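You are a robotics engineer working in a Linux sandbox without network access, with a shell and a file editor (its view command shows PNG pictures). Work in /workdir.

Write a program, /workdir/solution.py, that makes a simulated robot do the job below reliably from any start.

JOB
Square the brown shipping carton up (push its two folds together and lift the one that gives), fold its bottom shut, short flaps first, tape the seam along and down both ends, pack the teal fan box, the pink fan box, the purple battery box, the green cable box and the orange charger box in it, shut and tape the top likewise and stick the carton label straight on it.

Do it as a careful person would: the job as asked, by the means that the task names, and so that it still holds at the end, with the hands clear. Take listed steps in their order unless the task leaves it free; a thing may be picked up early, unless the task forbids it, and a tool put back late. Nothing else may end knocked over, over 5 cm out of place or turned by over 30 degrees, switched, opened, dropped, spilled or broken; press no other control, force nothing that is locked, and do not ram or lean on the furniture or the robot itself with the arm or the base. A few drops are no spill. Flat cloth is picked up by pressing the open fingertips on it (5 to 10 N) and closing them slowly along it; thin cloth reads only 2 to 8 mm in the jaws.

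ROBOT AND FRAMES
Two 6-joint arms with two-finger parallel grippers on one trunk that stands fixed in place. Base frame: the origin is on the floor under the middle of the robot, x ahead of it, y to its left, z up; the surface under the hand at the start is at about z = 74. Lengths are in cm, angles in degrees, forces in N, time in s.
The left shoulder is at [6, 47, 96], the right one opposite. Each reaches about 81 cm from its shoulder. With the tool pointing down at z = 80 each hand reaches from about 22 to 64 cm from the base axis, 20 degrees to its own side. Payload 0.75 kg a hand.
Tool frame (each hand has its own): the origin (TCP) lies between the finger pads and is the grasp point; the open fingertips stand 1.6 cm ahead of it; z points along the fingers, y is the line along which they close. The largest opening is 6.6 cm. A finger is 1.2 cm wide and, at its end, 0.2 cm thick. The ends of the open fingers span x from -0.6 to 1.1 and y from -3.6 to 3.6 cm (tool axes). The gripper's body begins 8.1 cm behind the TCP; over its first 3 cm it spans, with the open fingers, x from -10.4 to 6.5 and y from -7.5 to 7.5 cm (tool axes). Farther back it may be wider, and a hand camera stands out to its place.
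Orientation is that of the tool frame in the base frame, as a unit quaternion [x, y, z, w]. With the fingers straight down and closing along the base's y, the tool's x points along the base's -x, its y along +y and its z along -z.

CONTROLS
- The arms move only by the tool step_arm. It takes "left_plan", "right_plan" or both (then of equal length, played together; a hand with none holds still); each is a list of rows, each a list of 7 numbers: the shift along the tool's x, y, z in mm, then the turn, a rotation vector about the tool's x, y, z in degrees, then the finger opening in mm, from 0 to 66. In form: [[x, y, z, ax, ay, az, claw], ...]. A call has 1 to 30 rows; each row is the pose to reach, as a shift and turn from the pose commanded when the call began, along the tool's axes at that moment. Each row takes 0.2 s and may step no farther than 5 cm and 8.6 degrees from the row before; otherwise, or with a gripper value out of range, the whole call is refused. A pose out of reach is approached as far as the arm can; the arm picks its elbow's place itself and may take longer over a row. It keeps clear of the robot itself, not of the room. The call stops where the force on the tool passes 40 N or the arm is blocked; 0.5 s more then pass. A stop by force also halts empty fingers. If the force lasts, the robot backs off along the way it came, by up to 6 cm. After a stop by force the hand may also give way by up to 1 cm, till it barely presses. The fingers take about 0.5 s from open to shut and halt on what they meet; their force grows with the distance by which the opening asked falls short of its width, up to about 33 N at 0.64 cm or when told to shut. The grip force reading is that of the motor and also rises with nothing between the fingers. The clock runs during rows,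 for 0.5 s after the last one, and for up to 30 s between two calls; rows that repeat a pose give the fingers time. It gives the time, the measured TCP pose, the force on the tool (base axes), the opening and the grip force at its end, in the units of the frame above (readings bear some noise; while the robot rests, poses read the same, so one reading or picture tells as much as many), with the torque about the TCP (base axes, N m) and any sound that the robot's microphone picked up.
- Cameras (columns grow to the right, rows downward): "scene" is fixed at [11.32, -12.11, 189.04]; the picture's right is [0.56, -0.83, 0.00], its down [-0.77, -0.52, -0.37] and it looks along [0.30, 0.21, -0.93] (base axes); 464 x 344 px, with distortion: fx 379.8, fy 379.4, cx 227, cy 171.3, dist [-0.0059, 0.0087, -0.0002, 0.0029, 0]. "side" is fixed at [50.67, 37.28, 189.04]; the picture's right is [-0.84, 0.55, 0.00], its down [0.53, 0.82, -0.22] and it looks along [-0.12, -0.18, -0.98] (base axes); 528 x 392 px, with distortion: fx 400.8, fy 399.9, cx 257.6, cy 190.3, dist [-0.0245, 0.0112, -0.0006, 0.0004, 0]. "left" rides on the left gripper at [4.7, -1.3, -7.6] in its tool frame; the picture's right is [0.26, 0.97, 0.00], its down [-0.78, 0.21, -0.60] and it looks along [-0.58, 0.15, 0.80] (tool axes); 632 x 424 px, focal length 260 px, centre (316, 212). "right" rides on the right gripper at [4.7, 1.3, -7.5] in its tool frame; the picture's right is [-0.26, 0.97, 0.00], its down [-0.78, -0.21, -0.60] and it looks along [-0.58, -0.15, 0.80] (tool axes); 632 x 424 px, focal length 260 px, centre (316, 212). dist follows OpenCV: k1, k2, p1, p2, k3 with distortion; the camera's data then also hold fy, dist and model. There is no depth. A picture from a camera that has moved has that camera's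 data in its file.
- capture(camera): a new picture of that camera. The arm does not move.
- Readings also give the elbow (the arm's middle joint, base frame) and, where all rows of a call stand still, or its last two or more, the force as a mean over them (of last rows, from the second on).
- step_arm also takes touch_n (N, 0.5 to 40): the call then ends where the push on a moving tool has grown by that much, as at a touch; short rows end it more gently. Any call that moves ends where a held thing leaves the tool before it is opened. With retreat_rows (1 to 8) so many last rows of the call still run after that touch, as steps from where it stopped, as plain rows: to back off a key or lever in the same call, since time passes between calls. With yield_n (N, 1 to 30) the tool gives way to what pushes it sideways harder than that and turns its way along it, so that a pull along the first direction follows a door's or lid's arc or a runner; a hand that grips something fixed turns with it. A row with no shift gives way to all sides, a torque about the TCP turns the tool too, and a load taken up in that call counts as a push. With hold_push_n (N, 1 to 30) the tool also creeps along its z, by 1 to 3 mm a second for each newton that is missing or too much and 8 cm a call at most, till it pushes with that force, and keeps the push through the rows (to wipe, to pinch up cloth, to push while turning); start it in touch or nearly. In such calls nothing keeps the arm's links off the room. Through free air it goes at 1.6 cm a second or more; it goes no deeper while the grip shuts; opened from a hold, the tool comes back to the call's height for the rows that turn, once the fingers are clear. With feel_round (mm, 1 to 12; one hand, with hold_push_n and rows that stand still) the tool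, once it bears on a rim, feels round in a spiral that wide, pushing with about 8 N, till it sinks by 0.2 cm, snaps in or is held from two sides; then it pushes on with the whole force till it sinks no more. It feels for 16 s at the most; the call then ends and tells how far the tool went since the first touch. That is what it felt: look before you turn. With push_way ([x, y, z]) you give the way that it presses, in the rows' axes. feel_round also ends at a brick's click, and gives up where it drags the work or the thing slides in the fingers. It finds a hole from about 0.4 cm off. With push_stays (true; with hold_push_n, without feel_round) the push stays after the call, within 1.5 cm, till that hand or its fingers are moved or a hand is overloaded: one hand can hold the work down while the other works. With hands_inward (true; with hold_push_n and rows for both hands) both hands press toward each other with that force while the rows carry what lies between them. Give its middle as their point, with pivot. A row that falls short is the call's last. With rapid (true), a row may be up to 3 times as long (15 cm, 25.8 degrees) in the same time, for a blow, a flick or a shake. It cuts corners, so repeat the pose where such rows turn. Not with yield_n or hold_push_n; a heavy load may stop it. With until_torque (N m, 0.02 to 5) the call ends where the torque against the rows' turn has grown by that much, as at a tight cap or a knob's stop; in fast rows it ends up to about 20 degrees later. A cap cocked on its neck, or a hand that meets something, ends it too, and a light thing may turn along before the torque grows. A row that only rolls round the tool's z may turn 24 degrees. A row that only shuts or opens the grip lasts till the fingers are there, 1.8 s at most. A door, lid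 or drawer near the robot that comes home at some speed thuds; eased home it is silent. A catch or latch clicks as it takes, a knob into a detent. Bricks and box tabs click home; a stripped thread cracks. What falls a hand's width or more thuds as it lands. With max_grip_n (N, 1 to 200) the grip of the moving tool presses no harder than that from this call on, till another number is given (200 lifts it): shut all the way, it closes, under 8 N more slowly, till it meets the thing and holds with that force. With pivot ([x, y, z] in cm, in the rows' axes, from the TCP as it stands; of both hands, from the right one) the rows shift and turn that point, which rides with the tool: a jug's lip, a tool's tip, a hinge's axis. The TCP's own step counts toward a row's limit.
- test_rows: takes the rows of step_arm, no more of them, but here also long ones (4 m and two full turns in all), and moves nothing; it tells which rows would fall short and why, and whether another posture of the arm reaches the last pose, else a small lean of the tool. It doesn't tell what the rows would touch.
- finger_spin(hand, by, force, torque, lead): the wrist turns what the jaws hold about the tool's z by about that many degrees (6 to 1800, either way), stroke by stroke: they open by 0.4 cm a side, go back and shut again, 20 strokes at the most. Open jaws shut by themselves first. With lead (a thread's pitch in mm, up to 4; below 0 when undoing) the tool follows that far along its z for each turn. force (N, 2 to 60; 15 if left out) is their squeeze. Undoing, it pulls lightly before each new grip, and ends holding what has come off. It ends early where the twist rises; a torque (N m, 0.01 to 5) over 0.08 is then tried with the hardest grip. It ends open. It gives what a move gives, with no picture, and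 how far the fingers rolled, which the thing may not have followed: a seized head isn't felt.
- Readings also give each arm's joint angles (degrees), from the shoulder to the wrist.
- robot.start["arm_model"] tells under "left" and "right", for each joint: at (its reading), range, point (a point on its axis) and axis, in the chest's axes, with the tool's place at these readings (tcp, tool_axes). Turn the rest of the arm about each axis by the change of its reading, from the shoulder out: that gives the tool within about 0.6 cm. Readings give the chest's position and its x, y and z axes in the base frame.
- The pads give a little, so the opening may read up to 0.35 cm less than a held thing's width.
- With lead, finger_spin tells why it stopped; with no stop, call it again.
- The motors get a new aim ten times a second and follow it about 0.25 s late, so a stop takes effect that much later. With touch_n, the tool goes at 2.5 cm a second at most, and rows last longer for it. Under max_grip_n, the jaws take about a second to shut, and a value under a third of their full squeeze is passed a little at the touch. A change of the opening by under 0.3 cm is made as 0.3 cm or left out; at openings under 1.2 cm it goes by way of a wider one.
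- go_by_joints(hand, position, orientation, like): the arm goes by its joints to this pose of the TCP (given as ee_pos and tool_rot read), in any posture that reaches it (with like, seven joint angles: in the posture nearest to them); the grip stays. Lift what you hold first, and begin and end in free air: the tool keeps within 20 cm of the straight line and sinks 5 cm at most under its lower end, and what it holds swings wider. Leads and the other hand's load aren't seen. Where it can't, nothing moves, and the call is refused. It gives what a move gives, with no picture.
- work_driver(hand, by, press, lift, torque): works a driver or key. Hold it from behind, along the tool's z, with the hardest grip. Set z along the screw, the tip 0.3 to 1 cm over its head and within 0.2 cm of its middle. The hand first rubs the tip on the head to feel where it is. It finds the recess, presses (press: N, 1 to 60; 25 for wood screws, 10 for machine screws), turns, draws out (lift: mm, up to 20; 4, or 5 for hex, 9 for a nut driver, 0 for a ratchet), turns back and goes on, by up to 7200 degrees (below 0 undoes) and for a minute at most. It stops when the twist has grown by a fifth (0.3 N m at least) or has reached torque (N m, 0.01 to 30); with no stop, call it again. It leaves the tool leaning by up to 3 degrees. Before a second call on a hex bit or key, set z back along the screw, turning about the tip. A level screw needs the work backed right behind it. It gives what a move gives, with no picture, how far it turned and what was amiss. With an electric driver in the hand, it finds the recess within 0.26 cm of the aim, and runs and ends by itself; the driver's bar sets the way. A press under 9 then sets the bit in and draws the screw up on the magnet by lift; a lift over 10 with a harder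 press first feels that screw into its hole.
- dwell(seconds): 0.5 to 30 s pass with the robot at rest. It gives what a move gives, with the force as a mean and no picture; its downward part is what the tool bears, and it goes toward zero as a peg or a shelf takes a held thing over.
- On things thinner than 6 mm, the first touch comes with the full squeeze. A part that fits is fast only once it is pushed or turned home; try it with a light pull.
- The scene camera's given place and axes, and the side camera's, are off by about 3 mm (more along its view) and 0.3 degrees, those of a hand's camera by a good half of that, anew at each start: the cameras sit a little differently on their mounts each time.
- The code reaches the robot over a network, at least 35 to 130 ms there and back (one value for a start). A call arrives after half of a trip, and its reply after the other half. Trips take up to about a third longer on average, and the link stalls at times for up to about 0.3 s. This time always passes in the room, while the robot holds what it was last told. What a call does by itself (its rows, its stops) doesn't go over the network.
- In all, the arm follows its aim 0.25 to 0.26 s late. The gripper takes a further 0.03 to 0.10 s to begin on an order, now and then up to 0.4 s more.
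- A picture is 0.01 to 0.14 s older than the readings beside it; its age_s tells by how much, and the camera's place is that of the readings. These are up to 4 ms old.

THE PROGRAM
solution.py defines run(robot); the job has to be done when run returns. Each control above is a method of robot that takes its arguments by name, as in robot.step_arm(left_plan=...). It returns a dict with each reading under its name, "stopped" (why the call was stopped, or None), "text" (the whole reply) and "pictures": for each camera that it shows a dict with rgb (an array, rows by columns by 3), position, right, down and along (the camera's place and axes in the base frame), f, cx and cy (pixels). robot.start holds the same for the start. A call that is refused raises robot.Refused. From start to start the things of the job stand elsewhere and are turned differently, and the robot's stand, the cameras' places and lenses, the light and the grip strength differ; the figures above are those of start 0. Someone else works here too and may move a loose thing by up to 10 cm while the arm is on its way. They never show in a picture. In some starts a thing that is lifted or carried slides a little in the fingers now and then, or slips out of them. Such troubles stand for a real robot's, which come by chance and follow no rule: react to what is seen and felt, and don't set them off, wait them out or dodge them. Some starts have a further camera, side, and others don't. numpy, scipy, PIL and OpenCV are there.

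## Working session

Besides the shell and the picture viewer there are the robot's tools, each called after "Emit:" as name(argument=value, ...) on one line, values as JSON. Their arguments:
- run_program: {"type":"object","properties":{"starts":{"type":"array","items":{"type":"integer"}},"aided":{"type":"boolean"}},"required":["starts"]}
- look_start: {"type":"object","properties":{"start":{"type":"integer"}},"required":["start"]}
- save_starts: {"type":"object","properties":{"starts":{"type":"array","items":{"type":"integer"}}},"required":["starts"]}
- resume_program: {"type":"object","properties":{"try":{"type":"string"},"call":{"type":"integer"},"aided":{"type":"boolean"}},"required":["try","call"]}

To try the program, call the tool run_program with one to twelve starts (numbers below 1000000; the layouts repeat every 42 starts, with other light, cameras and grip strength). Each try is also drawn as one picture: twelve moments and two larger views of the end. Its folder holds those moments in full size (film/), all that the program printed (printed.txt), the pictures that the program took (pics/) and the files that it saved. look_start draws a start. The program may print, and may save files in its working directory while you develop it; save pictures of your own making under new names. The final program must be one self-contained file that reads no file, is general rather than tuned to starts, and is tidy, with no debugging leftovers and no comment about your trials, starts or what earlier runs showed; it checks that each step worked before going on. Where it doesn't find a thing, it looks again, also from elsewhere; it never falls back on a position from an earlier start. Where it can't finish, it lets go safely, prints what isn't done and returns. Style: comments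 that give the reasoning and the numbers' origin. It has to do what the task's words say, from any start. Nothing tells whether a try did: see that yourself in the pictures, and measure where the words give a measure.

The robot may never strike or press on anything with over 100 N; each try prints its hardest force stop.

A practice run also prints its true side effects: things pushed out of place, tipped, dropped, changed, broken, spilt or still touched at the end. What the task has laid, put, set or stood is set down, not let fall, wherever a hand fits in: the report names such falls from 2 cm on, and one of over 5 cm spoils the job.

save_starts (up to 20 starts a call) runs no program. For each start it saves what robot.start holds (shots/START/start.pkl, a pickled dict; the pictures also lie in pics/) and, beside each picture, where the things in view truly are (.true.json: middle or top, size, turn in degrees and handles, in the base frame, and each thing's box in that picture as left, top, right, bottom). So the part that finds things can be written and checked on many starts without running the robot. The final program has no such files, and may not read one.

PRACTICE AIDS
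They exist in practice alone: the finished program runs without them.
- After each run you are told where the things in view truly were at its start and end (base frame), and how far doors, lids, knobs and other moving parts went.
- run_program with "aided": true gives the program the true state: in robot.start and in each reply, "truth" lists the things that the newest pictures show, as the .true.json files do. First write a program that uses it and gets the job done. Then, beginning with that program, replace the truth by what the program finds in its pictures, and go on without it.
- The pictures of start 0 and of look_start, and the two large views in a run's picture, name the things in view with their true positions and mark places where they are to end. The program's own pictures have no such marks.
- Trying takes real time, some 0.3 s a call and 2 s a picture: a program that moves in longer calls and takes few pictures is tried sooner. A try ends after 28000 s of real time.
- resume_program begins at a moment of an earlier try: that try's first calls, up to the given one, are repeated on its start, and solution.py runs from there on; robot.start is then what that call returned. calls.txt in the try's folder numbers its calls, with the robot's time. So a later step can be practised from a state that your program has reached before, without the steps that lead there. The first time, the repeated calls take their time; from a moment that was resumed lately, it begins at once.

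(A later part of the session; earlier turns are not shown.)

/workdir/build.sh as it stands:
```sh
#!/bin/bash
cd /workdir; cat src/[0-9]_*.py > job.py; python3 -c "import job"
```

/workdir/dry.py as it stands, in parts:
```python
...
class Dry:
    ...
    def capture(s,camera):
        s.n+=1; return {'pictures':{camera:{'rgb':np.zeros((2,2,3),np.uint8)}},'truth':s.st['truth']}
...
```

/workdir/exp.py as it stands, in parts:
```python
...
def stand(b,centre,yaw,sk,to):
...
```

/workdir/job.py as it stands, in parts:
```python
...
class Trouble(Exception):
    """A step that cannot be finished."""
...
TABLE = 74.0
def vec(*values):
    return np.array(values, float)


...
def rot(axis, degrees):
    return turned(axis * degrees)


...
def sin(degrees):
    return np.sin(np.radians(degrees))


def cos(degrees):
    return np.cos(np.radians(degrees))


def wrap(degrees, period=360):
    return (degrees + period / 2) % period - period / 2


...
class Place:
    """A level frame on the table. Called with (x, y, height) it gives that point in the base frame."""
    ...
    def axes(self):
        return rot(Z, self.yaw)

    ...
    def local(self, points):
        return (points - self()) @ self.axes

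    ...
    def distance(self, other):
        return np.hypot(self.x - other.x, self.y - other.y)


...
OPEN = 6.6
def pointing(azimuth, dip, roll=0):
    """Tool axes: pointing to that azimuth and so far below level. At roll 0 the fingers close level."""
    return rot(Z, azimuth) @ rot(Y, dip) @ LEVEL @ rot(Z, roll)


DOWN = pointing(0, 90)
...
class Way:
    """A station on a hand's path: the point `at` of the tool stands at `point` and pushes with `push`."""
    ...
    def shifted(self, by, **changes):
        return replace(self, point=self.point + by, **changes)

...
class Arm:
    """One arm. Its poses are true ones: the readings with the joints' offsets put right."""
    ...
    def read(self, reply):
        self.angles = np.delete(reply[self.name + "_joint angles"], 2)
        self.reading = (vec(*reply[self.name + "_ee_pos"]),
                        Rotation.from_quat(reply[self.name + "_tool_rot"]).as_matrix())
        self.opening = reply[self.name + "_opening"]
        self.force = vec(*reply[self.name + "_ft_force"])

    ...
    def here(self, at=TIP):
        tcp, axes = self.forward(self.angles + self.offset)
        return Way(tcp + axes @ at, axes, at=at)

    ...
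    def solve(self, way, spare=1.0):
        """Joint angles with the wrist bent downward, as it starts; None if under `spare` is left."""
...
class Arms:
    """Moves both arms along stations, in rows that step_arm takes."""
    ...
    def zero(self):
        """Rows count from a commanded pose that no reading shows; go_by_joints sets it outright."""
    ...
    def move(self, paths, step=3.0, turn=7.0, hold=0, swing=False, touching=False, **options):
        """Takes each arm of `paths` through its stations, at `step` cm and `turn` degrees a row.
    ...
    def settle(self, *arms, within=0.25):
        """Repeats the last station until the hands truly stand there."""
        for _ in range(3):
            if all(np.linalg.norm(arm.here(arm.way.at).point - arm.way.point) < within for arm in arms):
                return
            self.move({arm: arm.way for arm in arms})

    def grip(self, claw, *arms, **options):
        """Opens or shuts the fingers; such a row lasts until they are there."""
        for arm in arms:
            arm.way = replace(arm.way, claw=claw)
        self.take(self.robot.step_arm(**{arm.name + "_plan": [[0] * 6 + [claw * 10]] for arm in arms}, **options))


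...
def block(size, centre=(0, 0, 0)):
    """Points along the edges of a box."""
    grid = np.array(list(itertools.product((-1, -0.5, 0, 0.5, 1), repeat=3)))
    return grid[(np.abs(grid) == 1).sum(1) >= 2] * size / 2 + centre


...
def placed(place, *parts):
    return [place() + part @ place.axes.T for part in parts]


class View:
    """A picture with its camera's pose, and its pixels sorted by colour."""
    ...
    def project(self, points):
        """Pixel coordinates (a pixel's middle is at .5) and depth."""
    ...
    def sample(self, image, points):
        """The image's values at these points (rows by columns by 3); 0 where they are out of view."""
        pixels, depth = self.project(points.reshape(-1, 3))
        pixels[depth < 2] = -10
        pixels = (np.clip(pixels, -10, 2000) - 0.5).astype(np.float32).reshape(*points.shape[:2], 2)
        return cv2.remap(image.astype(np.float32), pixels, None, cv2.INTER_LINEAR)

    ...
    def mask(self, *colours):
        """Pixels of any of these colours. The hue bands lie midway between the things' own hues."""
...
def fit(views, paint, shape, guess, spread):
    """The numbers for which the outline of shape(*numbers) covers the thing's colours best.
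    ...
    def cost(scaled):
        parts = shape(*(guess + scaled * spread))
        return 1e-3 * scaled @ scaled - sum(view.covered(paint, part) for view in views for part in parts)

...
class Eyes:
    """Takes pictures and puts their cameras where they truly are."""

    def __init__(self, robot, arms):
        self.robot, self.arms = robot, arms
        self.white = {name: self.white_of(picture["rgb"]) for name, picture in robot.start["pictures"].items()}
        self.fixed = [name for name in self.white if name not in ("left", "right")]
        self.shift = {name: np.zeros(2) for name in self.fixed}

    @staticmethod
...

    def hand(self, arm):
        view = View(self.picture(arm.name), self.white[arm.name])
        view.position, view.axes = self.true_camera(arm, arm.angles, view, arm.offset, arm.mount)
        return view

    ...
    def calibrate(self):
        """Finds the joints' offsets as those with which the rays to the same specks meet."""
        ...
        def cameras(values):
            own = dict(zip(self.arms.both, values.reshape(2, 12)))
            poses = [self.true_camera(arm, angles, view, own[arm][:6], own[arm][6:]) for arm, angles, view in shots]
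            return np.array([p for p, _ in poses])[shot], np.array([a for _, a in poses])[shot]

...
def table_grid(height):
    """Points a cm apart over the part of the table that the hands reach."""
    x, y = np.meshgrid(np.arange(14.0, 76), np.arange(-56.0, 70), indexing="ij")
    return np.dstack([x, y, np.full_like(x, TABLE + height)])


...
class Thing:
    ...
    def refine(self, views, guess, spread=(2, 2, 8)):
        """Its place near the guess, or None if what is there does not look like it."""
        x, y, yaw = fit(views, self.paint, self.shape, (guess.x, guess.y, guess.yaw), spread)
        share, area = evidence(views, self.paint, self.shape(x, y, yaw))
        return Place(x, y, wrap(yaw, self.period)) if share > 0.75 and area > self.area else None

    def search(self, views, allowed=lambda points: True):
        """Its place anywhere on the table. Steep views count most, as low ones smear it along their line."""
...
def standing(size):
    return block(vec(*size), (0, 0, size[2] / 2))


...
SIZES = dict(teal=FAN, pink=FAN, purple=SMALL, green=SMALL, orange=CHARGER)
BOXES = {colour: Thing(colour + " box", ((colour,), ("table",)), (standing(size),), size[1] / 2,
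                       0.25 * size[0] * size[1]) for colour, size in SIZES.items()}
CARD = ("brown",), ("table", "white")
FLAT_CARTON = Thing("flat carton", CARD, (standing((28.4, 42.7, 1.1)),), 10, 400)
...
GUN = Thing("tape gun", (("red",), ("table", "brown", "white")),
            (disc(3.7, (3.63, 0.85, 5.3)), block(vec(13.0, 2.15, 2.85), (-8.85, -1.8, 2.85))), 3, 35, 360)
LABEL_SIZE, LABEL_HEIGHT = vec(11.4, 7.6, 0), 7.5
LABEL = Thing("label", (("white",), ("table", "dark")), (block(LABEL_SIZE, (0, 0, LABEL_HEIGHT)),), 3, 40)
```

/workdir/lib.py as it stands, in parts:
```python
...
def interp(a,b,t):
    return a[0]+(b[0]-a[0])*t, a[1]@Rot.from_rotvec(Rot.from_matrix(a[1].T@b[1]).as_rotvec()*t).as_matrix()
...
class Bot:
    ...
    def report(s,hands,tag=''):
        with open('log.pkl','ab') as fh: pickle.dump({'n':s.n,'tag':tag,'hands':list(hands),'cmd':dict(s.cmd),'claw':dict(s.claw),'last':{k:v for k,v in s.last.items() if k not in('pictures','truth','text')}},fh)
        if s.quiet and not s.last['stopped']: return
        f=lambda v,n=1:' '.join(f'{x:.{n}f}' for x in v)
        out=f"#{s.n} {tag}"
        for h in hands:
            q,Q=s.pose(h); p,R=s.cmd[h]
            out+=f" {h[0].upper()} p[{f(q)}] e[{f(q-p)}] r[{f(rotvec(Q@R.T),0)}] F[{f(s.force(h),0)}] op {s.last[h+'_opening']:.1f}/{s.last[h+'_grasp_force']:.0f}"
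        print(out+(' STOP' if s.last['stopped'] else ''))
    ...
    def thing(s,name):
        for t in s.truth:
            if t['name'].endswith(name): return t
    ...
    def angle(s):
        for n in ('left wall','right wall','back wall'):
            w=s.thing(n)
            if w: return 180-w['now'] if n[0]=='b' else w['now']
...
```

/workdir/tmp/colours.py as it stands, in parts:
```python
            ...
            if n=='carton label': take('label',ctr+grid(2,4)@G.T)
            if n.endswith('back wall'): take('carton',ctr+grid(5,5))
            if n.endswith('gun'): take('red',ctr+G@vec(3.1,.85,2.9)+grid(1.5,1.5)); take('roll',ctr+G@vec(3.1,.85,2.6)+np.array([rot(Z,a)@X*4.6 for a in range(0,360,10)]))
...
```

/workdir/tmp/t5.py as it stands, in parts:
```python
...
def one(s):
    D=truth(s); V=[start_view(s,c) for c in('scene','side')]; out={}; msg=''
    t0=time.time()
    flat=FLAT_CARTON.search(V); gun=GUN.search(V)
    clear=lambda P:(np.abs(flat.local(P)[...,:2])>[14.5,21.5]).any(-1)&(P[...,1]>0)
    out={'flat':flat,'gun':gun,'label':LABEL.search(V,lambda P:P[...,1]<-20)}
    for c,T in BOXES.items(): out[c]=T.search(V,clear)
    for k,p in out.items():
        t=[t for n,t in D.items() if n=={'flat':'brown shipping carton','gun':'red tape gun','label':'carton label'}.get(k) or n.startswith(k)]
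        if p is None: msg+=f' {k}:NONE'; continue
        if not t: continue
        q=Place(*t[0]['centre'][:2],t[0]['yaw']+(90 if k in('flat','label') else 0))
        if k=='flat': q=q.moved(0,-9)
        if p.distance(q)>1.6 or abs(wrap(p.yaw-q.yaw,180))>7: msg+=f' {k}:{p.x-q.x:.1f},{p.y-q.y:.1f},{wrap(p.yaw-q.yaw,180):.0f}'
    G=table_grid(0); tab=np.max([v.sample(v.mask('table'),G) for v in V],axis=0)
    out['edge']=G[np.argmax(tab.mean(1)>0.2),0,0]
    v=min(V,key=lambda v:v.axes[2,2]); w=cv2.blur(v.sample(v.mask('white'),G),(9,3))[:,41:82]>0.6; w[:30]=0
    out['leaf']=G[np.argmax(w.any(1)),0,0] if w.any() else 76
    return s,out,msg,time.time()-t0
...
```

```bash
cd /workdir; sed -n '17,$p' runs/015_start13/solution.py | cut -c1-200; cut -c1-200 runs/015_start13/printed.txt | grep -v "^    T" | tail -14;  grep "^    T" runs/015_start13/printed.txt | tail -12 | cut -c1-90; sed -n '8,$p' runs/016_start13/solution.py | cut -c1-200
```

```text
    b.move(right=([32,-14,95],DOWN,0),left=([32,36,100],DOWN,0))
    b.move(right=hand('right',-32.2,6,T),left=hand('left',13.8,6,T))
    b.move(right=hand('right',-32.2,-0.8,T),left=hand('left',13.8,-0.4,T),step=1.0,hold=2)
    b.quiet=False
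    def both(th,f,lift=0):
        a=np.radians(th); slide=18*(1-np.cos(a))*0.8
        yl=12.7-slide; yr=yl-43.4+18*(1-np.cos(a)); 
        return dict(right=hand('right',yr,-0.3+18*(np.sin(a)-0.035),T+th*0.3,F=vec(0,f,lift)),left=hand('left',yl,-0.1,min(48,T+th*0.5),F=vec(0,-f,-2)))
    b.move(**both(2,4),step=0.4)
    b.move(**both(2,20),step=0.8,hold=1)
    b.shot('scene'); b.flaps()
    for th,f in ((6,20),(10,20),(15,16),(25,12),(40,8),(60,6),(75,5),(90,5)):
        b.move(**both(th,f,3),step=0.8,turn=3,hold=1)
        b.shot('scene','side',name=f't{th}'); b.flaps()
        if b.last['stopped']: return
    for th in (80,70,60,50,40):
        b.move(right=hand('right',12.7-14.4-25.4-18*np.cos(np.radians(th)),17,39),step=0.8,hold=1)
        b.shot('scene','side',name=f'r{th}'); b.flaps()
#4  L p[30.4 34.3 75.7] e[0.1 0.5 0.0] r[0 -0 0] F[-2 4 1] op 0.0/23 R p[33.8 -8.7 76.1] e[0.2 -0.3 0.3] r[0 0 -0] F[-2 -7 2] op 0.0/25
#5  L p[30.4 34.4 75.7] e[0.7 3.0 -0.3] r[2 -0 2] F[-4 32 5] op 0.0/23 R p[34.1 -8.6 76.0] e[4.2 -4.7 -0.9] r[-3 -0 -3] F[1 -32 8] op 0.0/24
#7  L p[30.7 34.2 75.8] e[1.1 2.9 -0.2] r[2 -1 2] F[-2 31 1] op 0.0/22 R p[34.0 -8.8 76.0] e[4.0 -5.0 -2.5] r[-5 1 -3] F[8 -24 -2] op 0.0/24
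#10  L p[30.7 34.1 75.8] e[1.3 2.9 -0.3] r[2 -1 2] F[-2 31 5] op 0.0/22 R p[33.9 -8.8 77.2] e[3.9 -4.9 -2.5] r[-5 0 -3] F[7 -25 -2] op 0.0/25
#13  L p[30.8 34.1 75.8] e[1.2 2.5 -0.2] r[2 -1 2] F[-3 27 5] op 0.0/23 R p[33.9 -8.6 79.2] e[3.0 -3.6 -1.8] r[-3 0 -2] F[6 -20 -0] op 0.0/25
#16  L p[31.1 33.5 75.8] e[1.2 2.1 -0.1] r[2 -1 2] F[-1 18 2] op 0.0/23 R p[34.2 -8.2 82.8] e[2.4 -2.2 -0.8] r[-1 -0 -2] F[4 -12 3] op 0.0/25
#19  L p[31.1 31.6 75.7] e[0.8 1.3 -0.0] r[1 -1 1] F[-3 14 8] op 0.0/23 R p[34.0 -7.6 87.0] e[1.3 -0.9 -0.2] r[-0 -0 -1] F[3 -6 3] op 0.0/25
#22  L p[31.1 31.5 75.7] e[0.5 4.4 0.3] r[9 -0 1] F[0 -1 2] op 0.0/23 R p[33.8 -7.6 87.7] e[0.9 -1.1 -3.4] r[-5 -1 -1] F[-1 -3 2] op 0.0/24 STOP
    {'stopped in row 3 (left hand)': 'the force on the tool passed its limit at 40 N (the readings are from after the stop); the'}
    T C [31.7, 21.9, 74.2] -85/0 bw 178.0 lw 2.0 rw 2.0
    T C [31.9, 21.8, 74.2] -86/0 bw 178.0 lw 2.0 rw 2.0
    T C [31.8, 21.7, 74.2] -86/0 bw 174.0 lw 6.0 rw 6.0
    T C [31.9, 21.7, 74.2] -86/0 bw 167.6 lw 12.4 rw 12.4
    T C [32.1, 21.1, 74.2] -85/0 bw 155.5 lw 24.5 rw 24.5
    T C [32.1, 19.1, 74.2] -85/0 bw 139.2 lw 40.8 rw 40.8
    T C [32.1, 18.9, 74.4] -86/1 bw 139.7 lw 40.3 rw 40.3
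    def P(x,y,z): return o+C@vec(x,y,z)
    def hand(h,y,z,tilt,x=0,F=None):
        s=SIDE[h]
        R=C@rot(X,s*tilt)@DOWN
        p=P(x,y,z)-1.8*R[:,2]
        if F is not None: p,R=loaded(h,p,R,C@F,b.q(h))
        return p,R,0
    def yl(th): return 12.7-18*(1-np.cos(np.radians(min(th,90))))*0.8
    def both(th,f,lift=0):
        a=np.radians(th)
        yr=yl(th)-43.4+18*(1-np.cos(a))
        return dict(right=hand('right',yr,-0.8+18*(np.sin(a)-0.035),12+min(th,90)*0.3,F=vec(0,f,lift)),left=hand('left',yl(th),0.4,min(48,12+th*0.5),F=vec(0,-f,0)))
    for th,f in ((45,6),(60,4),(75,3),(90,3)):
        b.move(**both(th,f,1),step=0.8,turn=3,hold=1)
        b.shot('scene','side',name=f't{th}'); b.flaps()
        if b.last['stopped']: return
    for th in (80,70,60,50,40):
        b.move(right=hand('right',yl(90)-25.4-18*np.cos(np.radians(th)),15,39),step=0.8,hold=1)
        b.shot('scene','side',name=f'r{th}'); b.flaps()
    b.dwell(5); b.shot('scene'); b.flaps()
```

```bash
cd /workdir; cat >> src/3_things.py <<'P'

# The squared carton, x across it and y along its seams: half its outer size, and its panels.
WIDE, LONG, WALL, FLAP = 9.35, 12.9, 10.1, 9.15
HINGES = 18.3  # between the folds of an end wall


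def tube(x, y, yaw, angle):
    """The carton lying open toward the robot, its end walls at `angle` to the table (90 is square)."""
    rise = vec(0, -HINGES * cos(angle), HINGES * sin(angle) + 0.4)
    floor = block(vec(WALL + 2 * FLAP, 2 * LONG, 0))
    return placed(Place(x, y, yaw), np.r_[floor, floor + rise])


def carton(height, width=2 * WIDE):
    """The square carton with an outline this high and wide, as its flaps stand."""
    return Thing("carton", CARD, (standing((width, 2 * LONG, height)),), 8, 200)


@dataclass(frozen=True)
class Block:
    """Something to keep clear of."""
    place: Place
    size: tuple

    def gap(self, points):
        beyond = np.abs(self.place.local(points)) - vec(*self.size) * (0.5, 0.5, 1)
        return np.linalg.norm(np.maximum(beyond, 0), axis=-1) + np.minimum(beyond.max(-1), 0)


def gun_blocks(gun):
    """Handle, roll (as an eight-pointed star within its circle's reach) and nose."""
    return [Block(gun.moved(-8.0, -1.2), (14.8, 3.4, 4.3)), Block(gun.moved(12.5, -3.6), (5.7, 5.2, 5.6)),
            *(Block(gun.moved(3.63, 0.85, a), (10.9, 4.5, 5.8)) for a in (0, 45, 90, 135))]


def feeder_block(label):
    return Block(label.moved(2.6), (11.8, 12.0, LABEL_HEIGHT))
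P
cat > src/4_bench.py <<'P'


# ---------------------------------------------------------------------------------------------
# The bench: what stands where
# ---------------------------------------------------------------------------------------------

def looking(target, axes, distance):
    """Has the target in the half of the hand camera's picture that the fingers leave free."""
    return Way(target, axes, OPEN, at=vec(4.7, 0, -7.6) + distance * vec(-sin(17), 0, cos(17)))


class Bench:
    """Finds the things and keeps their places."""

    def __init__(self, robot):
        self.arms = Arms(robot)
        self.eyes = Eyes(robot, self.arms)
        self.left, self.right = self.both = self.arms.both
        self.move = self.arms.move
        self.carton = self.gun = self.label = self.spot = None
        self.boxes = {}

    def lookout(self, arm, back=0):
        """High and to the side of the carton, looking at it and hiding little from the fixed cameras."""
        return looking(vec(37, 4, 80), pointing(-70 * arm.side, 62), 47 + back)

    def withdraw(self, *arms):
        self.move({arm: self.lookout(arm) for arm in arms}, step=4, turn=8, swing=True)

    def views(self, *arms):
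        return self.eyes.room() + [self.eyes.hand(arm) for arm in arms]

    def sweep(self, arm):
        """Views of this arm's side of the table from above, for what the fixed cameras miss."""
        for x, y in ((33, 40), (50, 36), (42, 20)):
            self.move({arm: looking(vec(x, y * arm.side, TABLE), DOWN, 42)}, step=4, turn=8, swing=True)
            yield self.eyes.hand(arm)

    def seek(self, thing, arm, views, allowed=lambda points: True):
        """The thing's place, if need be after looking from elsewhere."""
        place = thing.search(views, allowed)
        if place is None:
            views = list(self.sweep(arm))
            place = thing.search(views + self.eyes.room(), allowed)
            self.withdraw(arm)
        if place is None:
            raise Trouble(f"the {thing.name} is nowhere to be seen")
        return place

    def seek_box(self, colour, views):
        """The orange box is nearly the colour of the carton and of the leaflet's drawings; it is not sought there."""
        def allowed(points):
            beside = (np.abs(self.carton.local(points)[..., :2]) > self.footprint).any(-1)
            return (beside & (points[..., 1] > 8) & ((points[..., 0] < self.far) | (points[..., 1] > 28))
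                    if colour == "orange" else points[..., 1] > -15)
        return self.seek(BOXES[colour], self.left, views, allowed)

    def seek_gun(self, views):
        return self.seek(GUN, self.right, views, lambda points: points[..., 1] < 5)

    def seek_label(self, views):
        return self.seek(LABEL, self.right, views, lambda points: points[..., 1] < -18)

    def survey(self):
        """Calibrates the arms, lines the fixed cameras up with them on the flat carton, and finds all things."""
        self.arms.zero()
        self.eyes.calibrate()
        self.withdraw(*self.both)
        views = self.views(*self.both)
        rough = self.seek(FLAT_CARTON, self.right, views)
        self.carton, self.footprint = FLAT_CARTON.refine(views[-2:], rough) or rough, (15, 22)
        self.eyes.line_up(views, CARD, placed(self.carton, *FLAT_CARTON.parts))
        self.move({arm: looking(vec(41, 38 * arm.side, TABLE), DOWN, 45) for arm in self.both},
                  step=4, turn=8, swing=True)
        views += [self.eyes.hand(arm) for arm in self.both]
        self.measure_table(views)
        self.gun, self.label = self.seek_gun(views), self.seek_label(views)
        self.boxes = {colour: self.seek_box(colour, views) for colour in BOXES}

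    def measure_table(self, views):
        """The table's near edge, and the foot of the leaflet behind the carton."""
        grid = table_grid(0)
        green = np.max([view.sample(view.mask("table"), grid) for view in views[-2:]], axis=0)
        self.near = grid[np.argmax(green.mean(1) > 0.1), 0, 0]
        steepest = min(views[:len(self.eyes.fixed)], key=lambda view: view.axes[2, 2])
        paper = cv2.blur(steepest.sample(steepest.mask("white"), grid), (9, 3)) > 0.6
        paper &= (grid[..., 0] > 45) & (np.abs(grid[..., 1] - 5) < 20)
        self.far = grid[paper, 0].min(initial=76)

    def gap(self, points):
        """How far each point is from the loose things and the leaflet."""
        blocks = [*gun_blocks(self.gun), feeder_block(self.label),
                  *(Block(place, SIZES[colour]) for colour, place in self.boxes.items())]
        return np.min([self.far - points[..., 0], *(b.gap(points) for b in blocks)], axis=0)

    def roomiest(self, places, points, margin, cost):
        """Of these places the cheapest at which the points keep their margin, or come nearest to it."""
        spread = np.array([placed(place, points)[0] for place in places])
        lack = np.maximum(margin - self.gap(spread), 0).max(1)
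        return places[np.argmin(20 * lack + [cost(place) for place in places])]

    def find_carton(self, thing, *arms, spread=(3, 3, 10)):
        """Looks where the carton was left, then as far around as someone may have moved it."""
        for attempt in range(3):
            views = self.views(*arms)
            place = thing.refine(views, self.carton, spread)
            if place is None or place.distance(self.carton) > 3:
                place = thing.refine(views, thing.refine(views, self.carton, (12, 12, 30)) or self.carton, spread)
            if place:
                self.carton = replace(place, yaw=self.carton.yaw + wrap(place.yaw - self.carton.yaw, 180))
                return views
            if arms:
                self.move({arm: self.lookout(arm, 3 + 3 * attempt) for arm in arms}, swing=True)
        raise Trouble("the carton does not look as it should by now")
P
python3 - <<'P'
s=open('/workdir/src/2_eyes.py').read()
s=s.replace('''    def hand(self, arm):
''','''    def line_up(self, views, paint, parts):
        """Shifts the fixed cameras' pictures so that they show these parts where the hands see them."""
        for name, view in zip(self.fixed, views):
            def shape(right, down):
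                slope = view.axes[:, :2] @ (vec(right, down) / view.focal)
                return [part + np.outer((part - view.position) @ view.axes[:, 2], slope) for part in parts]
            self.shift[name] = np.clip(fit([view], paint, shape, (0, 0), (5, 5)), -8, 8)
            view.centre += self.shift[name]

    def hand(self, arm):
''')
open('/workdir/src/2_eyes.py','w').write(s)
P
cat > src/5_carton.py <<'P'


# ---------------------------------------------------------------------------------------------
# Squaring, turning and tumbling the carton
# ---------------------------------------------------------------------------------------------

FLAT_HALF = 21.4  # from the flat carton's middle to a fold


def finger(side):
    """The end of one open finger, in the tool's axes."""
    return vec(0, side * OPEN / 2, 1.6)


class Handler(Bench):

    def make_room(self):
        """Slides the flat carton under two fingertips to where the fingers fit in beside its folds."""
        hands = vec((0, FLAT_HALF + 2.2, 0), (0, FLAT_HALF + 3.4, 6), (2.5, FLAT_HALF + 3.4, 6), (-2.5, FLAT_HALF + 3.4, 6),
                    (0, -FLAT_HALF - 2, 0), (0, -FLAT_HALF - 5, 5), (2.5, -FLAT_HALF - 5, 5), (-2.5, -FLAT_HALF - 5, 5))
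        rim = np.array([(x, y, 0.5) for x in np.linspace(-14.2, 14.2, 13) for y in np.linspace(-FLAT_HALF, FLAT_HALF, 19)
                        if abs(x) > 14 or abs(y) > 21])
        for attempt in range(3):
            now = self.carton
            places = [Place(now.x + dx, now.y + dy, now.yaw * share) for dx in range(-10, 9)
                      for dy in np.arange(-8, 8.1, 0.5) for share in (0, 0.25, 0.5, 0.75, 1)]
            goal = self.roomiest(places, np.r_[hands, rim], 0.4, lambda p: (
                0.3 * p.distance(now) + 0.5 * max(abs(p.yaw) - 7, 0) + 0.02 * abs(p.yaw - now.yaw)
                + max(p.x - 46, 0) + 2 * max(max(self.near + 11, 34) - p.x, 0)))
            if goal.distance(now) < 0.6 + 0.3 * attempt and abs(goal.yaw - now.yaw) < 4:
                return

            def tip(arm, place, height, push=0):
                return Way(place(0, 13 * arm.side, height), DOWN, 0, -push * Z)
            self.move({arm: tip(arm, now, 12) for arm in self.both}, swing=True)
            self.move({arm: tip(arm, now, 3) for arm in self.both})
            self.move({arm: [tip(arm, now, 1, 5), tip(arm, goal, 1, 5), tip(arm, goal, 4), tip(arm, goal, 12)]
                       for arm in self.both}, step=1)
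            self.withdraw(*self.both)
            self.carton = goal
            self.find_carton(FLAT_CARTON, *self.both, spread=(6, 6, 15))

    def on_edge(self, arm, floor, angle, push=(0, 0), off=(0, 0), tilt=24):
        """The open hand astride the tube's upper edge on its side: one pad beside it, one fingertip on top.

        `floor` is the wall that lies on the table; `push` and `off` are inward and upward.
        """
        inward = floor.axes @ Y * -arm.side
        edge = floor(0, arm.side * LONG - HINGES * cos(angle), HINGES * sin(angle) + 0.4)
        depth = OPEN * sin(tilt)
        return Way(edge + (off[0] + depth * sin(tilt)) * inward + (off[1] - depth) * Z,
                   floor.axes @ rot(X, -arm.side * tilt) @ DOWN, OPEN, push[0] * inward + push[1] * Z, finger(arm.side))

    def open_up(self):
        """Pushes the folds together; the right one gives and is lifted, then bent on past square."""
        floor = self.carton.moved(0, FLAT_HALF - LONG)

        def both(angle, push, off=0.0, height=0.0):
            at = floor.moved(0, -0.7 * HINGES * (1 - cos(angle)))
            fold = Way(at(0, LONG + 0.2 + off, height + np.interp(angle, (10, 40), (0, 0.5))),
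                       at.axes @ rot(X, -max(6, angle - 50)) @ DOWN, 0, at.axes @ Y * -push)
            edge = self.on_edge(self.right, at, angle, (push, 0), (-off, height + np.interp(angle, (2, 10), (0.8, 0.3))),
                                np.interp(angle, (5, 30), (16, 24)))
            return at, fold, edge

        def go(stations, **how):
            self.move({self.left: [s[1] for s in stations], self.right: [s[2] for s in stations]}, **how)

        go([both(2, 0, 1.3, 14)], swing=True)
        go([both(2, 0, 1.3, 3)])
        self.arms.settle(*self.both)
        go([both(2, 0, 1.3, -0.4), both(2, 3, 0, -0.3)], step=0.8, touching=True)
        stations = [both(*s) for s in ((2, 10), (6, 10), (12, 9), (20, 7), (30, 6), (45, 5), (60, 4), (72, 4), (80, 4))]
        go(stations, step=1, turn=4)
        self.carton, fold, _ = stations[-1]
        self.move({self.right: self.on_edge(self.right, self.carton, 80, (4, -10))})
        self.move({self.left: [fold.shifted(self.carton.axes @ vec(0, 1.5, 2), push=0 * Z),
                               fold.shifted(self.carton.axes @ vec(0, 7, 14), push=0 * Z)]})
        self.withdraw(self.left)

    def bend(self, arm, start, to):
        """With the hand on the tube's edge leans it over. The downward push keeps it from sliding."""
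        self.move({arm: [self.on_edge(arm, self.carton, a, (3, -10)) for a in np.linspace(start, to, 7)]},
                  step=1.2, hold=2)
        rest = to + 38 * arm.side
        self.move({arm: [*(self.on_edge(arm, self.carton, a, (0, -4)) for a in np.linspace(to, rest, 5)[1:]),
                         self.on_edge(arm, self.carton, rest, off=(-2.5, 2)),
                         self.on_edge(arm, self.carton, rest, off=(-4, 8))]}, step=1.5)
        self.withdraw(arm)

    def tube_angle(self):
        views = self.views(*self.both)
        numbers = self.carton.x, self.carton.y, self.carton.yaw, 80
        for spread in ((8, 8, 15, 70), (2, 2, 5, 10)):
            numbers = fit(views, CARD, tube, numbers, spread)
        self.carton = Place(*numbers[:3])
        return numbers[3]

    def square(self):
        """Card springs back by about 38 degrees, so it is bent that far past square, and more if need be."""
        for _ in range(3):
            self.make_room()
            self.open_up()
            beyond = 38
            self.bend(self.right, 80, 90 + beyond)
            angle = self.tube_angle()
            if angle > 25:
                break
            self.carton = self.carton.moved(0, LONG - FLAT_HALF)
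            self.find_carton(FLAT_CARTON, *self.both)
        for _ in range(4):
            if abs(angle - 90) < 3:
                return
            arm = self.right if angle < 90 else self.left
            beyond = beyond + min(90 - angle, 10) if angle < 90 else 36
            self.move({arm: self.on_edge(arm, self.carton, angle, off=(-2, 8))}, swing=True)
            self.move({arm: [self.on_edge(arm, self.carton, angle, off=(-1.5, 1)),
                             self.on_edge(arm, self.carton, angle, (0, -10))]}, step=1.5)
            self.bend(arm, angle, 90 - beyond * arm.side)
            angle = self.tube_angle()
        if abs(angle - 90) > 7:
            raise Trouble("the carton does not stay square")
P
cat > src/9_run.py <<'P'


class Job(Handler):

    def steps(self):
        return [("finding the things", self.survey),
                ("squaring the carton", self.square)]
P
cat > dev.py <<'P'
"""development harness: logging, checkpoints, peeks"""
import sys,pickle,glob,os,time,traceback,inspect
sys.path.insert(0,'/workdir')
import job
from job import *
from PIL import Image,ImageDraw
np.set_printoptions(precision=1,suppress=True,linewidth=200)
class Proxy:
    def __init__(s,robot,n=0): s._r=robot; s.n=n; s.start=robot.start; s.last=robot.start; s.truth=robot.start.get('truth',[]); s.Refused=robot.Refused; s.clock=0; s.pics=[]
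    def __getattr__(s,k):
        if k.startswith('_'): raise AttributeError(k)
        f=getattr(s._r,k)
        def call(**kw):
            r=f(**kw); s.n+=1; s.truth=r.get('truth',s.truth); s.clock=r.get('clock',s.clock)
            if k!='capture':
                s.last=r
                odd={a:str(b)[:70] for a,b in r.items() if any(w in a for w in('reach','stopped in','heard','left the','slid'))}
                if odd: print('   !',s.n,odd)
            return r
        return call
    def __getstate__(s): return {'n':s.n}
def f(v,n=1): return ' '.join(f'{x:.{n}f}' for x in v)
def state(truth,names=()):
    out=[]
    for t in truth:
        n=t['name'].replace('brown shipping carton','').strip()
        if 'now' in t:
            if abs(t['now'])>0.5 and n not in('back wall','right wall'): out.append(''.join(w[0] for w in n.split())+f"{t['now']:.0f}")
        elif n=='': out.append(f"C[{f(t['centre'])}]{t['yaw']:.0f}/{t['tilt']}")
        elif any(w in n for w in names): out.append(f"{n.split()[0]}[{f(t.get('centre',t.get('top')))}]{t['yaw']:.0f}/{t.get('tilt')}")
    return ' '.join(sorted(out))
def harness(first=0,last=99,ckpt=None,peek=(),log=(),cams=None,names=(),custom=None,size=30,every=lambda w:True):
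    def run(robot):
        P=Proxy(robot)
        if ckpt:
            J=pickle.load(open(glob.glob(f'/workdir/runs/{ckpt}*/ck{first}.pkl')[0],'rb')); P.n=J.arms.robot.n
            J.arms.robot=J.eyes.robot=P
        else: J=Job(P)
        cur=[first]; shots=[]; move=Arms.move; grip=Arms.grip
        def note(arms,where):
            if cur[0] not in log and cur[0] not in peek or not every(where): return
            if cur[0] in peek:
                for c in cams or J.eyes.fixed:
                    v=View(P.capture(camera=c)['pictures'][c],1)
                    if c in J.eyes.fixed and J.carton:
                        px,d=v.project(J.carton(0,0,12)[None]); r=size*v.focal[0]/d[0]; u,w=px[0]
                        im=Image.fromarray(v.rgb).crop((u-r,w-r*.8,u+r,w+r*.8)).resize((300,240),Image.BICUBIC)
                    else: im=Image.fromarray(v.rgb).resize((300,240))
                    ImageDraw.Draw(im).text((2,2),f'{P.n} {where}',fill=(255,255,0)); shots.append(im)
            print(f'#{P.n} {where}',*[f"{a.name[0].upper()} e[{f(a.here(a.way.at).point-a.way.point)}] F[{f(a.force,0)}] o{a.opening:.1f}" for a in arms],'|',state(P.truth,names))
        def caller():
            fr=inspect.stack()[2]; return f'{fr.function}:{fr.lineno}'
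        def moved(self,paths,*a,**k):
            w=caller()
            try: move(self,paths,*a,**k)
            finally:
                if not w.startswith(('withdraw','settle')): note(list(paths),w)
        def gripped(self,claw,*arms,**k): w=caller(); grip(self,claw,*arms,**k); note(arms,w)
        Arms.move=moved; Arms.grip=gripped; J.move=J.arms.move
        hand,room=Eyes.hand,Eyes.room; views=[]
        def keep(v): views.append((cur[0],P.n,{k:x for k,x in vars(v).items() if k not in('masks','sums')},P.truth))
        def hand2(self,arm): v=hand(self,arm); keep(v); return v
        def room2(self): V=room(self); [keep(v) for v in V]; return V
        Eyes.hand,Eyes.room=hand2,room2
        try:
            if custom: custom(J,P)
            for i,(name,step) in enumerate(J.steps()):
                if i<first or i>last or custom: continue
                cur[0]=i; t=time.process_time(); step()
                c=J.carton; print(f'== {i} {name}: call {P.n} t={P.clock:.0f} cpu={time.process_time()-t:.0f} carton {c.x:.1f} {c.y:.1f} {c.yaw:.0f} |',state(P.truth,names))
                mv=J.move; J.move=None; pickle.dump(J,open(f'ck{i+1}.pkl','wb')); J.move=mv
        except Exception as e:
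            print('FAILED in',cur[0],'call',P.n,repr(e),[f'{t.name}:{t.lineno}' for t in traceback.extract_tb(e.__traceback__)[1:] if t.name not in('moved','gripped')])
        finally:
            Arms.move,Arms.grip,Eyes.hand,Eyes.room=move,grip,hand,room
            pickle.dump(views,open('views.pkl','wb'))
            for k in range(0,len(shots),24):
                S=shots[k:k+24]; W=Image.new('RGB',(300*min(6,len(S)),240*-(-len(S)//6)))
                for j,im in enumerate(S): W.paste(im,(j%6*300,j//6*240))
                W.save(f'peek{k//24}.png')
    return run
def load_views(run):
    out=[]
    for step,n,d,T in pickle.load(open(glob.glob(f'/workdir/runs/{run}*/views.pkl')[0],'rb')):
        v=View.__new__(View); v.__dict__.update(d,masks={},sums={},step=step,n=n,truth=T); out.append(v)
    return out
P
cat > go.sh <<'P'
#!/bin/bash
# go.sh "harness args"
cd /workdir; ./build.sh && printf "import sys\nsys.path.insert(0,'/workdir')\nfrom dev import *\nrun=harness($1)\n" > solution.py
P
cat > out.sh <<'P'
#!/bin/bash
cd /workdir; n=${1:-$(ls runs | tail -1 | cut -d_ -f1)}
for d in runs/${n}*; do echo "--- $d"; cut -c1-${W:-200} $d/printed.txt | grep -E "${G:-.}" | tail -${N:-60}; done
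P
chmod +x go.sh out.sh; ./go.sh "peek=(1,),cams=('scene',)"; python3 - <<'P'
import sys; sys.path.insert(0,'/workdir')
from job import *
np.set_printoptions(precision=1,suppress=True)
for n in ('left','right'):
    a=Arm(n)
    for w in (Bench.lookout(None,a),looking(vec(41,38*a.side,74),DOWN,45),*[looking(vec(x,y*a.side,74),DOWN,42) for x,y in ((33,40),(50,36),(42,20))]): print(w.tcp,a.solve(w))
P
```

```text
[ 28.3  28.  108.7] [ 28.2 -27.2 115.3  19.3  71.3 -44.8]
[ 32.5  38.  109.4] [ 18.7 -14.7  99.2  -0.   95.5  18.7]
[ 25.4  40.  106.6] [ 19.8 -29.1 116.3  -0.   92.7  19.8]
[ 42.4  36.  106.6] [16.8  4.  84.  -0.  92.  16.8]
[ 34.4  20.  106.6] [43.5  6.3 81.1 -0.  92.7 43.5]
[ 28.3 -20.  108.7] [ 43.7 -18.2 108.1  13.3  65.1 -29.3]
[ 32.5 -38.  109.4] [ 18.7 -14.7  99.2  -0.   95.5  18.7]
[ 25.4 -40.  106.6] [ 19.8 -29.1 116.3  -0.   92.7  19.8]
[ 42.4 -36.  106.6] [16.8  4.  84.  -0.  92.  16.8]
[ 34.4 -20.  106.6] [43.5  6.3 81.1 -0.  92.7 43.5]
```

Emit:
run_program(starts=[0], aided=true)

```text
start 0: the program ran to its end; ended at 167 s after 143 calls; force stops 1, the hardest at 49 N; side effects: none; picture: runs/063_start0/film.png
truly, at the start (base frame, cm): brown shipping carton middle [40.9, 17.8, 74.2], turned -93.0 degrees; teal fan box middle [38.7, 37.8, 77.3], turned -7.0 degrees; brown shipping carton inside top [36.4, 18.0, 83.3], turned -93.0 degrees; pink fan box middle [48.0, 48.9, 77.3], turned 175.0 degrees; purple battery box middle [23.4, 54.9, 75.2], turned -101.0 degrees; green cable box middle [45.5, 59.1, 75.2], turned 5.0 degrees; orange charger box middle [31.3, 58.6, 75.7], turned -82.0 degrees; carton label middle [45.5, -39.3, 81.5], turned -68.0 degrees; brown shipping carton back bottom flap middle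 [30.4, 0.3, 75.2], turned to 0.0 degrees (shut 90.0, open 0.0); brown shipping carton back wall middle [40.0, -0.2, 75.2], turned to 178.0 degrees (shut 90.0, open 0.0); brown shipping carton front bottom flap middle [31.3, 18.2, 74.2], turned to 0.0 degrees (shut 90.0, open 0.0); brown shipping carton left bottom flap middle [31.8, 21.7, 74.9], turned to 0.0 degrees (shut 90.0, open 0.0); brown shipping carton back top flap middle [49.6, -0.7, 75.2], turned to 0.0 degrees (shut 90.0, open 0.0); brown shipping carton left wall middle [41.1, 21.3, 74.9], turned to 2.0 degrees (shut 90.0, open 0.0); brown shipping carton front top flap middle [50.5, 17.3, 74.2], turned to 0.0 degrees (shut 90.0, open 0.0); red tape gun middle [39.1, -21.9, 76.9], turned 2.0 degrees
truly, at the end (base frame, cm): teal fan box middle [38.9, 39.0, 77.3], turned -5.0 degrees; brown shipping carton inside top [35.0, 22.3, 83.4], turned -96.0 degrees; pink fan box middle [48.0, 48.9, 77.3], turned 175.0 degrees; purple battery box middle [23.4, 54.9, 75.2], turned -101.0 degrees; green cable box middle [45.5, 59.1, 75.2], turned 5.0 degrees; orange charger box middle [31.3, 58.6, 75.7], turned -82.0 degrees; carton label middle [45.5, -39.3, 81.5], turned -68.0 degrees; red tape gun middle [39.5, -22.3, 76.9], turned 3.0 degrees; brown shipping carton right wall middle [37.3, 0.4, 74.5], turned to 2.0 degrees (shut 90.0, open 0.0); brown shipping carton right top flap middle [46.5, -0.5, 74.5], turned to -0.1 degrees (shut 90.0, open 0.0); brown shipping carton back wall middle [37.6, 3.9, 75.2], turned to 178.0 degrees (shut 90.0, open 0.0); brown shipping carton back top flap middle [47.2, 3.0, 75.2], turned to 0.5 degrees (shut 90.0, open 0.0); brown shipping carton back bottom flap middle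 [28.1, 4.9, 75.2], turned to 0.5 degrees (shut 90.0, open 0.0); label feeder middle [47.9, -38.4, 77.7], turned -68.0 degrees; brown shipping carton left bottom flap middle [30.6, 26.2, 74.9], turned to 0.4 degrees (shut 90.0, open 0.0); brown shipping carton front bottom flap middle [29.9, 22.8, 74.2], turned to -0.1 degrees (shut 90.0, open 0.0)
truly, parts that move: brown shipping carton back bottom flap turns from 90 (shut) to 0 (open) degrees: 0 at the start, 0 to 0.5 on the way, 0.5 at the end; brown shipping carton back wall turns from 90 (shut) to 0 (open) degrees: 178 at the start, 178 to 178 on the way, 178 at the end; brown shipping carton front bottom flap turns from 90 (shut) to 0 (open) degrees: 0 at the start, -0.1 to 0 on the way, -0.1 at the end; brown shipping carton left bottom flap turns from 90 (shut) to 0 (open) degrees: 0 at the start, 0 to 0.4 on the way, 0.4 at the end; brown shipping carton back top flap turns from 90 (shut) to 0 (open) degrees: 0 at the start, 0 to 0.5 on the way, 0.5 at the end; brown shipping carton left wall turns from 90 (shut) to 0 (open) degrees: 2 at the start, 2 to 2.1 on the way, 2 at the end; brown shipping carton front top flap turns from 90 (shut) to 0 (open) degrees: 0 at the start, -0.1 to 0 on the way, -0.1 at the end; brown shipping carton left top flap turns from 90 (shut) to 0 (open) degrees: 0 at the start, 0 to 0.4 on the way, 0.4 at the end
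0.3] F[-3 -2 2] o6.6 | lw2
#45 go:887 L e[1.1 1.8 0.2] F[-4 21 15] o0.0 R e[0.8 -0.9 0.2] F[-3 -15 6] o6.6 | lw2
#47 open_up:896 R e[1.2 -1.7 -0.4] F[-1 -16 12] o6.6 | lw2
#49 open_up:897 L e[-0.1 0.1 -0.2] F[-0 0 -3] o0.0 | lw2
#52 bend:903 R e[-1.0 -0.3 -2.0] F[-5 -9 0] o6.6 | lw2
#54 bend:906 R e[-0.1 -0.3 -0.5] F[-0 1 -3] o6.6 | lw2
#65 make_room:855 L e[-0.1 -0.1 -0.2] F[-3 2 0] o0.0 R e[-0.2 -0.2 -0.3] F[-4 -7 -1] o0.0 | lw2
#67 make_room:856 L e[0.3 -0.1 0.1] F[1 -1 2] o0.0 R e[0.2 0.2 -0.0] F[1 1 1] o0.0 | lw2
#69 make_room:857 L e[-0.3 -0.0 -0.4] F[1 -1 -3] o0.0 R e[-0.2 -0.3 -0.8] F[1 0 -2] o0.0 | lw2
#76 go:887 L e[-0.1 0.1 -0.3] F[-4 2 0] o0.0 R e[-0.1 -0.0 -0.2] F[-2 -3 0] o6.6 | lw2
#78 go:887 L e[0.2 -0.1 -0.0] F[1 -1 2] o0.0 R e[0.2 0.0 0.1] F[0 1 2] o6.6 | lw2
#80 go:887 L e[-0.4 -0.5 -0.0] F[-4 2 3] o0.0 R e[-0.1 0.1 0.1] F[-4 -5 5] o6.6 | lw2
#82 go:887 L e[1.2 1.7 0.3] F[-4 20 18] o0.0 R e[0.7 -0.7 0.3] F[-4 -15 6] o6.6 | lw2
#84 open_up:896 R e[1.1 -1.6 -0.5] F[-2 -19 12] o6.6 | lw2
#86 open_up:897 L e[-0.0 0.0 -0.2] F[-1 -0 -3] o0.0 | lw2
#89 bend:903 R e[-1.0 -0.2 -2.0] F[-5 -10 -0] o6.6 | lw2
#91 bend:906 R e[-0.3 -0.1 -0.6] F[1 1 -3] o6.6 | lw2
#102 make_room:855 L e[-0.0 -0.0 -0.2] F[-3 1 1] o0.0 R e[-0.4 -0.0 -0.3] F[-5 -8 -0] o0.0 | lw2
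#104 make_room:856 L e[0.2 0.0 0.1] F[1 -0 2] o0.0 R e[0.2 0.0 0.1] F[1 2 1] o0.0 | lw2
#106 make_room:857 L e[-0.4 0.0 -0.5] F[0 -0 -4] o0.0 R e[0.0 -0.2 -0.9] F[-0 1 -3] o0.0 | lw2
#113 go:887 L e[-0.1 0.2 -0.2] F[-2 1 0] o0.0 R e[-0.0 -0.2 -0.2] F[-4 -4 0] o6.6 | lw2
#115 go:887 L e[0.1 -0.1 0.1] F[1 0 2] o0.0 R e[-0.0 0.3 0.2] F[2 1 2] o6.6 | lw2
#119 go:887 L e[-0.1 -0.5 0.1] F[-3 3 2] o0.0 R e[-0.3 0.5 0.3] F[-2 -5 2] o6.6 | lw2
#121 go:887 L e[1.4 1.4 0.7] F[-3 16 20] o0.0 R e[0.4 -0.4 0.3] F[-3 -13 2] o6.6 | lw2
#123 open_up:896 R e[0.9 -1.3 -0.4] F[-2 -15 11] o6.6 | lw2
#125 open_up:897 L e[0.0 -0.0 -0.1] F[-0 -1 -4] o0.0 | lw2
#128 bend:903 R e[-0.9 -0.2 -1.8] F[-5 -9 -2] o6.6 | lw2
#130 bend:906 R e[-0.1 -0.0 -0.4] F[1 1 -3] o6.6 | lw2
#141 square:936 R e[0.2 0.0 0.0] F[1 0 2] o6.6 | 
   ! 142 {'stopped in row 8 (right hand)': 'the force on the tool passed its limit at 49 N (the readings are from '}
#143 square:937 R e[0.0 0.0 0.0] F[1 0 0] o6.6 | 
FAILED in 1 call 143 Trouble('the arm was stopped: stopped in row 8 (right hand): the force on the tool passed its limit at 49 N (the readings are from after the stop); the commanded pose is now the measured one') ['square:937', 'move:290']
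```

```bash
cd /workdir; N=100 ./out.sh | head -14
```

```text
--- runs/063_start0
== 0 finding the things: call 25 t=29 cpu=4 carton 40.3 8.5 -3 | C[40.9 17.8 74.2]-93/0 lw2
#27 make_room:855 L e[-0.1 0.0 -0.2] F[-4 3 0] o0.0 R e[-0.1 0.2 -0.2] F[-4 -4 0] o0.0 | C[40.9 17.8 74.2]-93/0 lw2
#29 make_room:856 L e[0.2 -0.0 0.1] F[1 -1 1] o0.0 R e[0.3 -0.1 0.2] F[1 0 1] o0.0 | C[40.9 17.8 74.2]-93/0 lw2
#31 make_room:857 L e[-0.1 0.1 -0.3] F[1 0 -4] o0.0 R e[-0.2 -0.1 -0.7] F[1 2 -3] o0.0 | C[37.7 18.2 74.2]-94/0 lw2
#38 go:887 L e[-0.1 0.1 -0.2] F[-3 1 -0] o0.0 R e[-0.2 -0.2 -0.2] F[-3 -4 0] o6.6 | lw2
#40 go:887 L e[0.1 -0.1 -0.0] F[0 0 2] o0.0 R e[0.2 0.4 0.2] F[1 1 2] o6.6 | lw2
#43 go:887 L e[-0.2 -0.4 0.0] F[-3 2 1] o0.0 R e[-0.4 0.5 0.3] F[-3 -2 2] o6.6 | lw2
#45 go:887 L e[1.1 1.8 0.2] F[-4 21 15] o0.0 R e[0.8 -0.9 0.2] F[-3 -15 6] o6.6 | lw2
#47 open_up:896 R e[1.2 -1.7 -0.4] F[-1 -16 12] o6.6 | lw2
#49 open_up:897 L e[-0.1 0.1 -0.2] F[-0 0 -3] o0.0 | lw2
#52 bend:903 R e[-1.0 -0.3 -2.0] F[-5 -9 0] o6.6 | lw2
#54 bend:906 R e[-0.1 -0.3 -0.5] F[-0 1 -3] o6.6 | lw2
#65 make_room:855 L e[-0.1 -0.1 -0.2] F[-3 2 0] o0.0 R e[-0.2 -0.2 -0.3] F[-4 -7 -1] o0.0 | lw2
```

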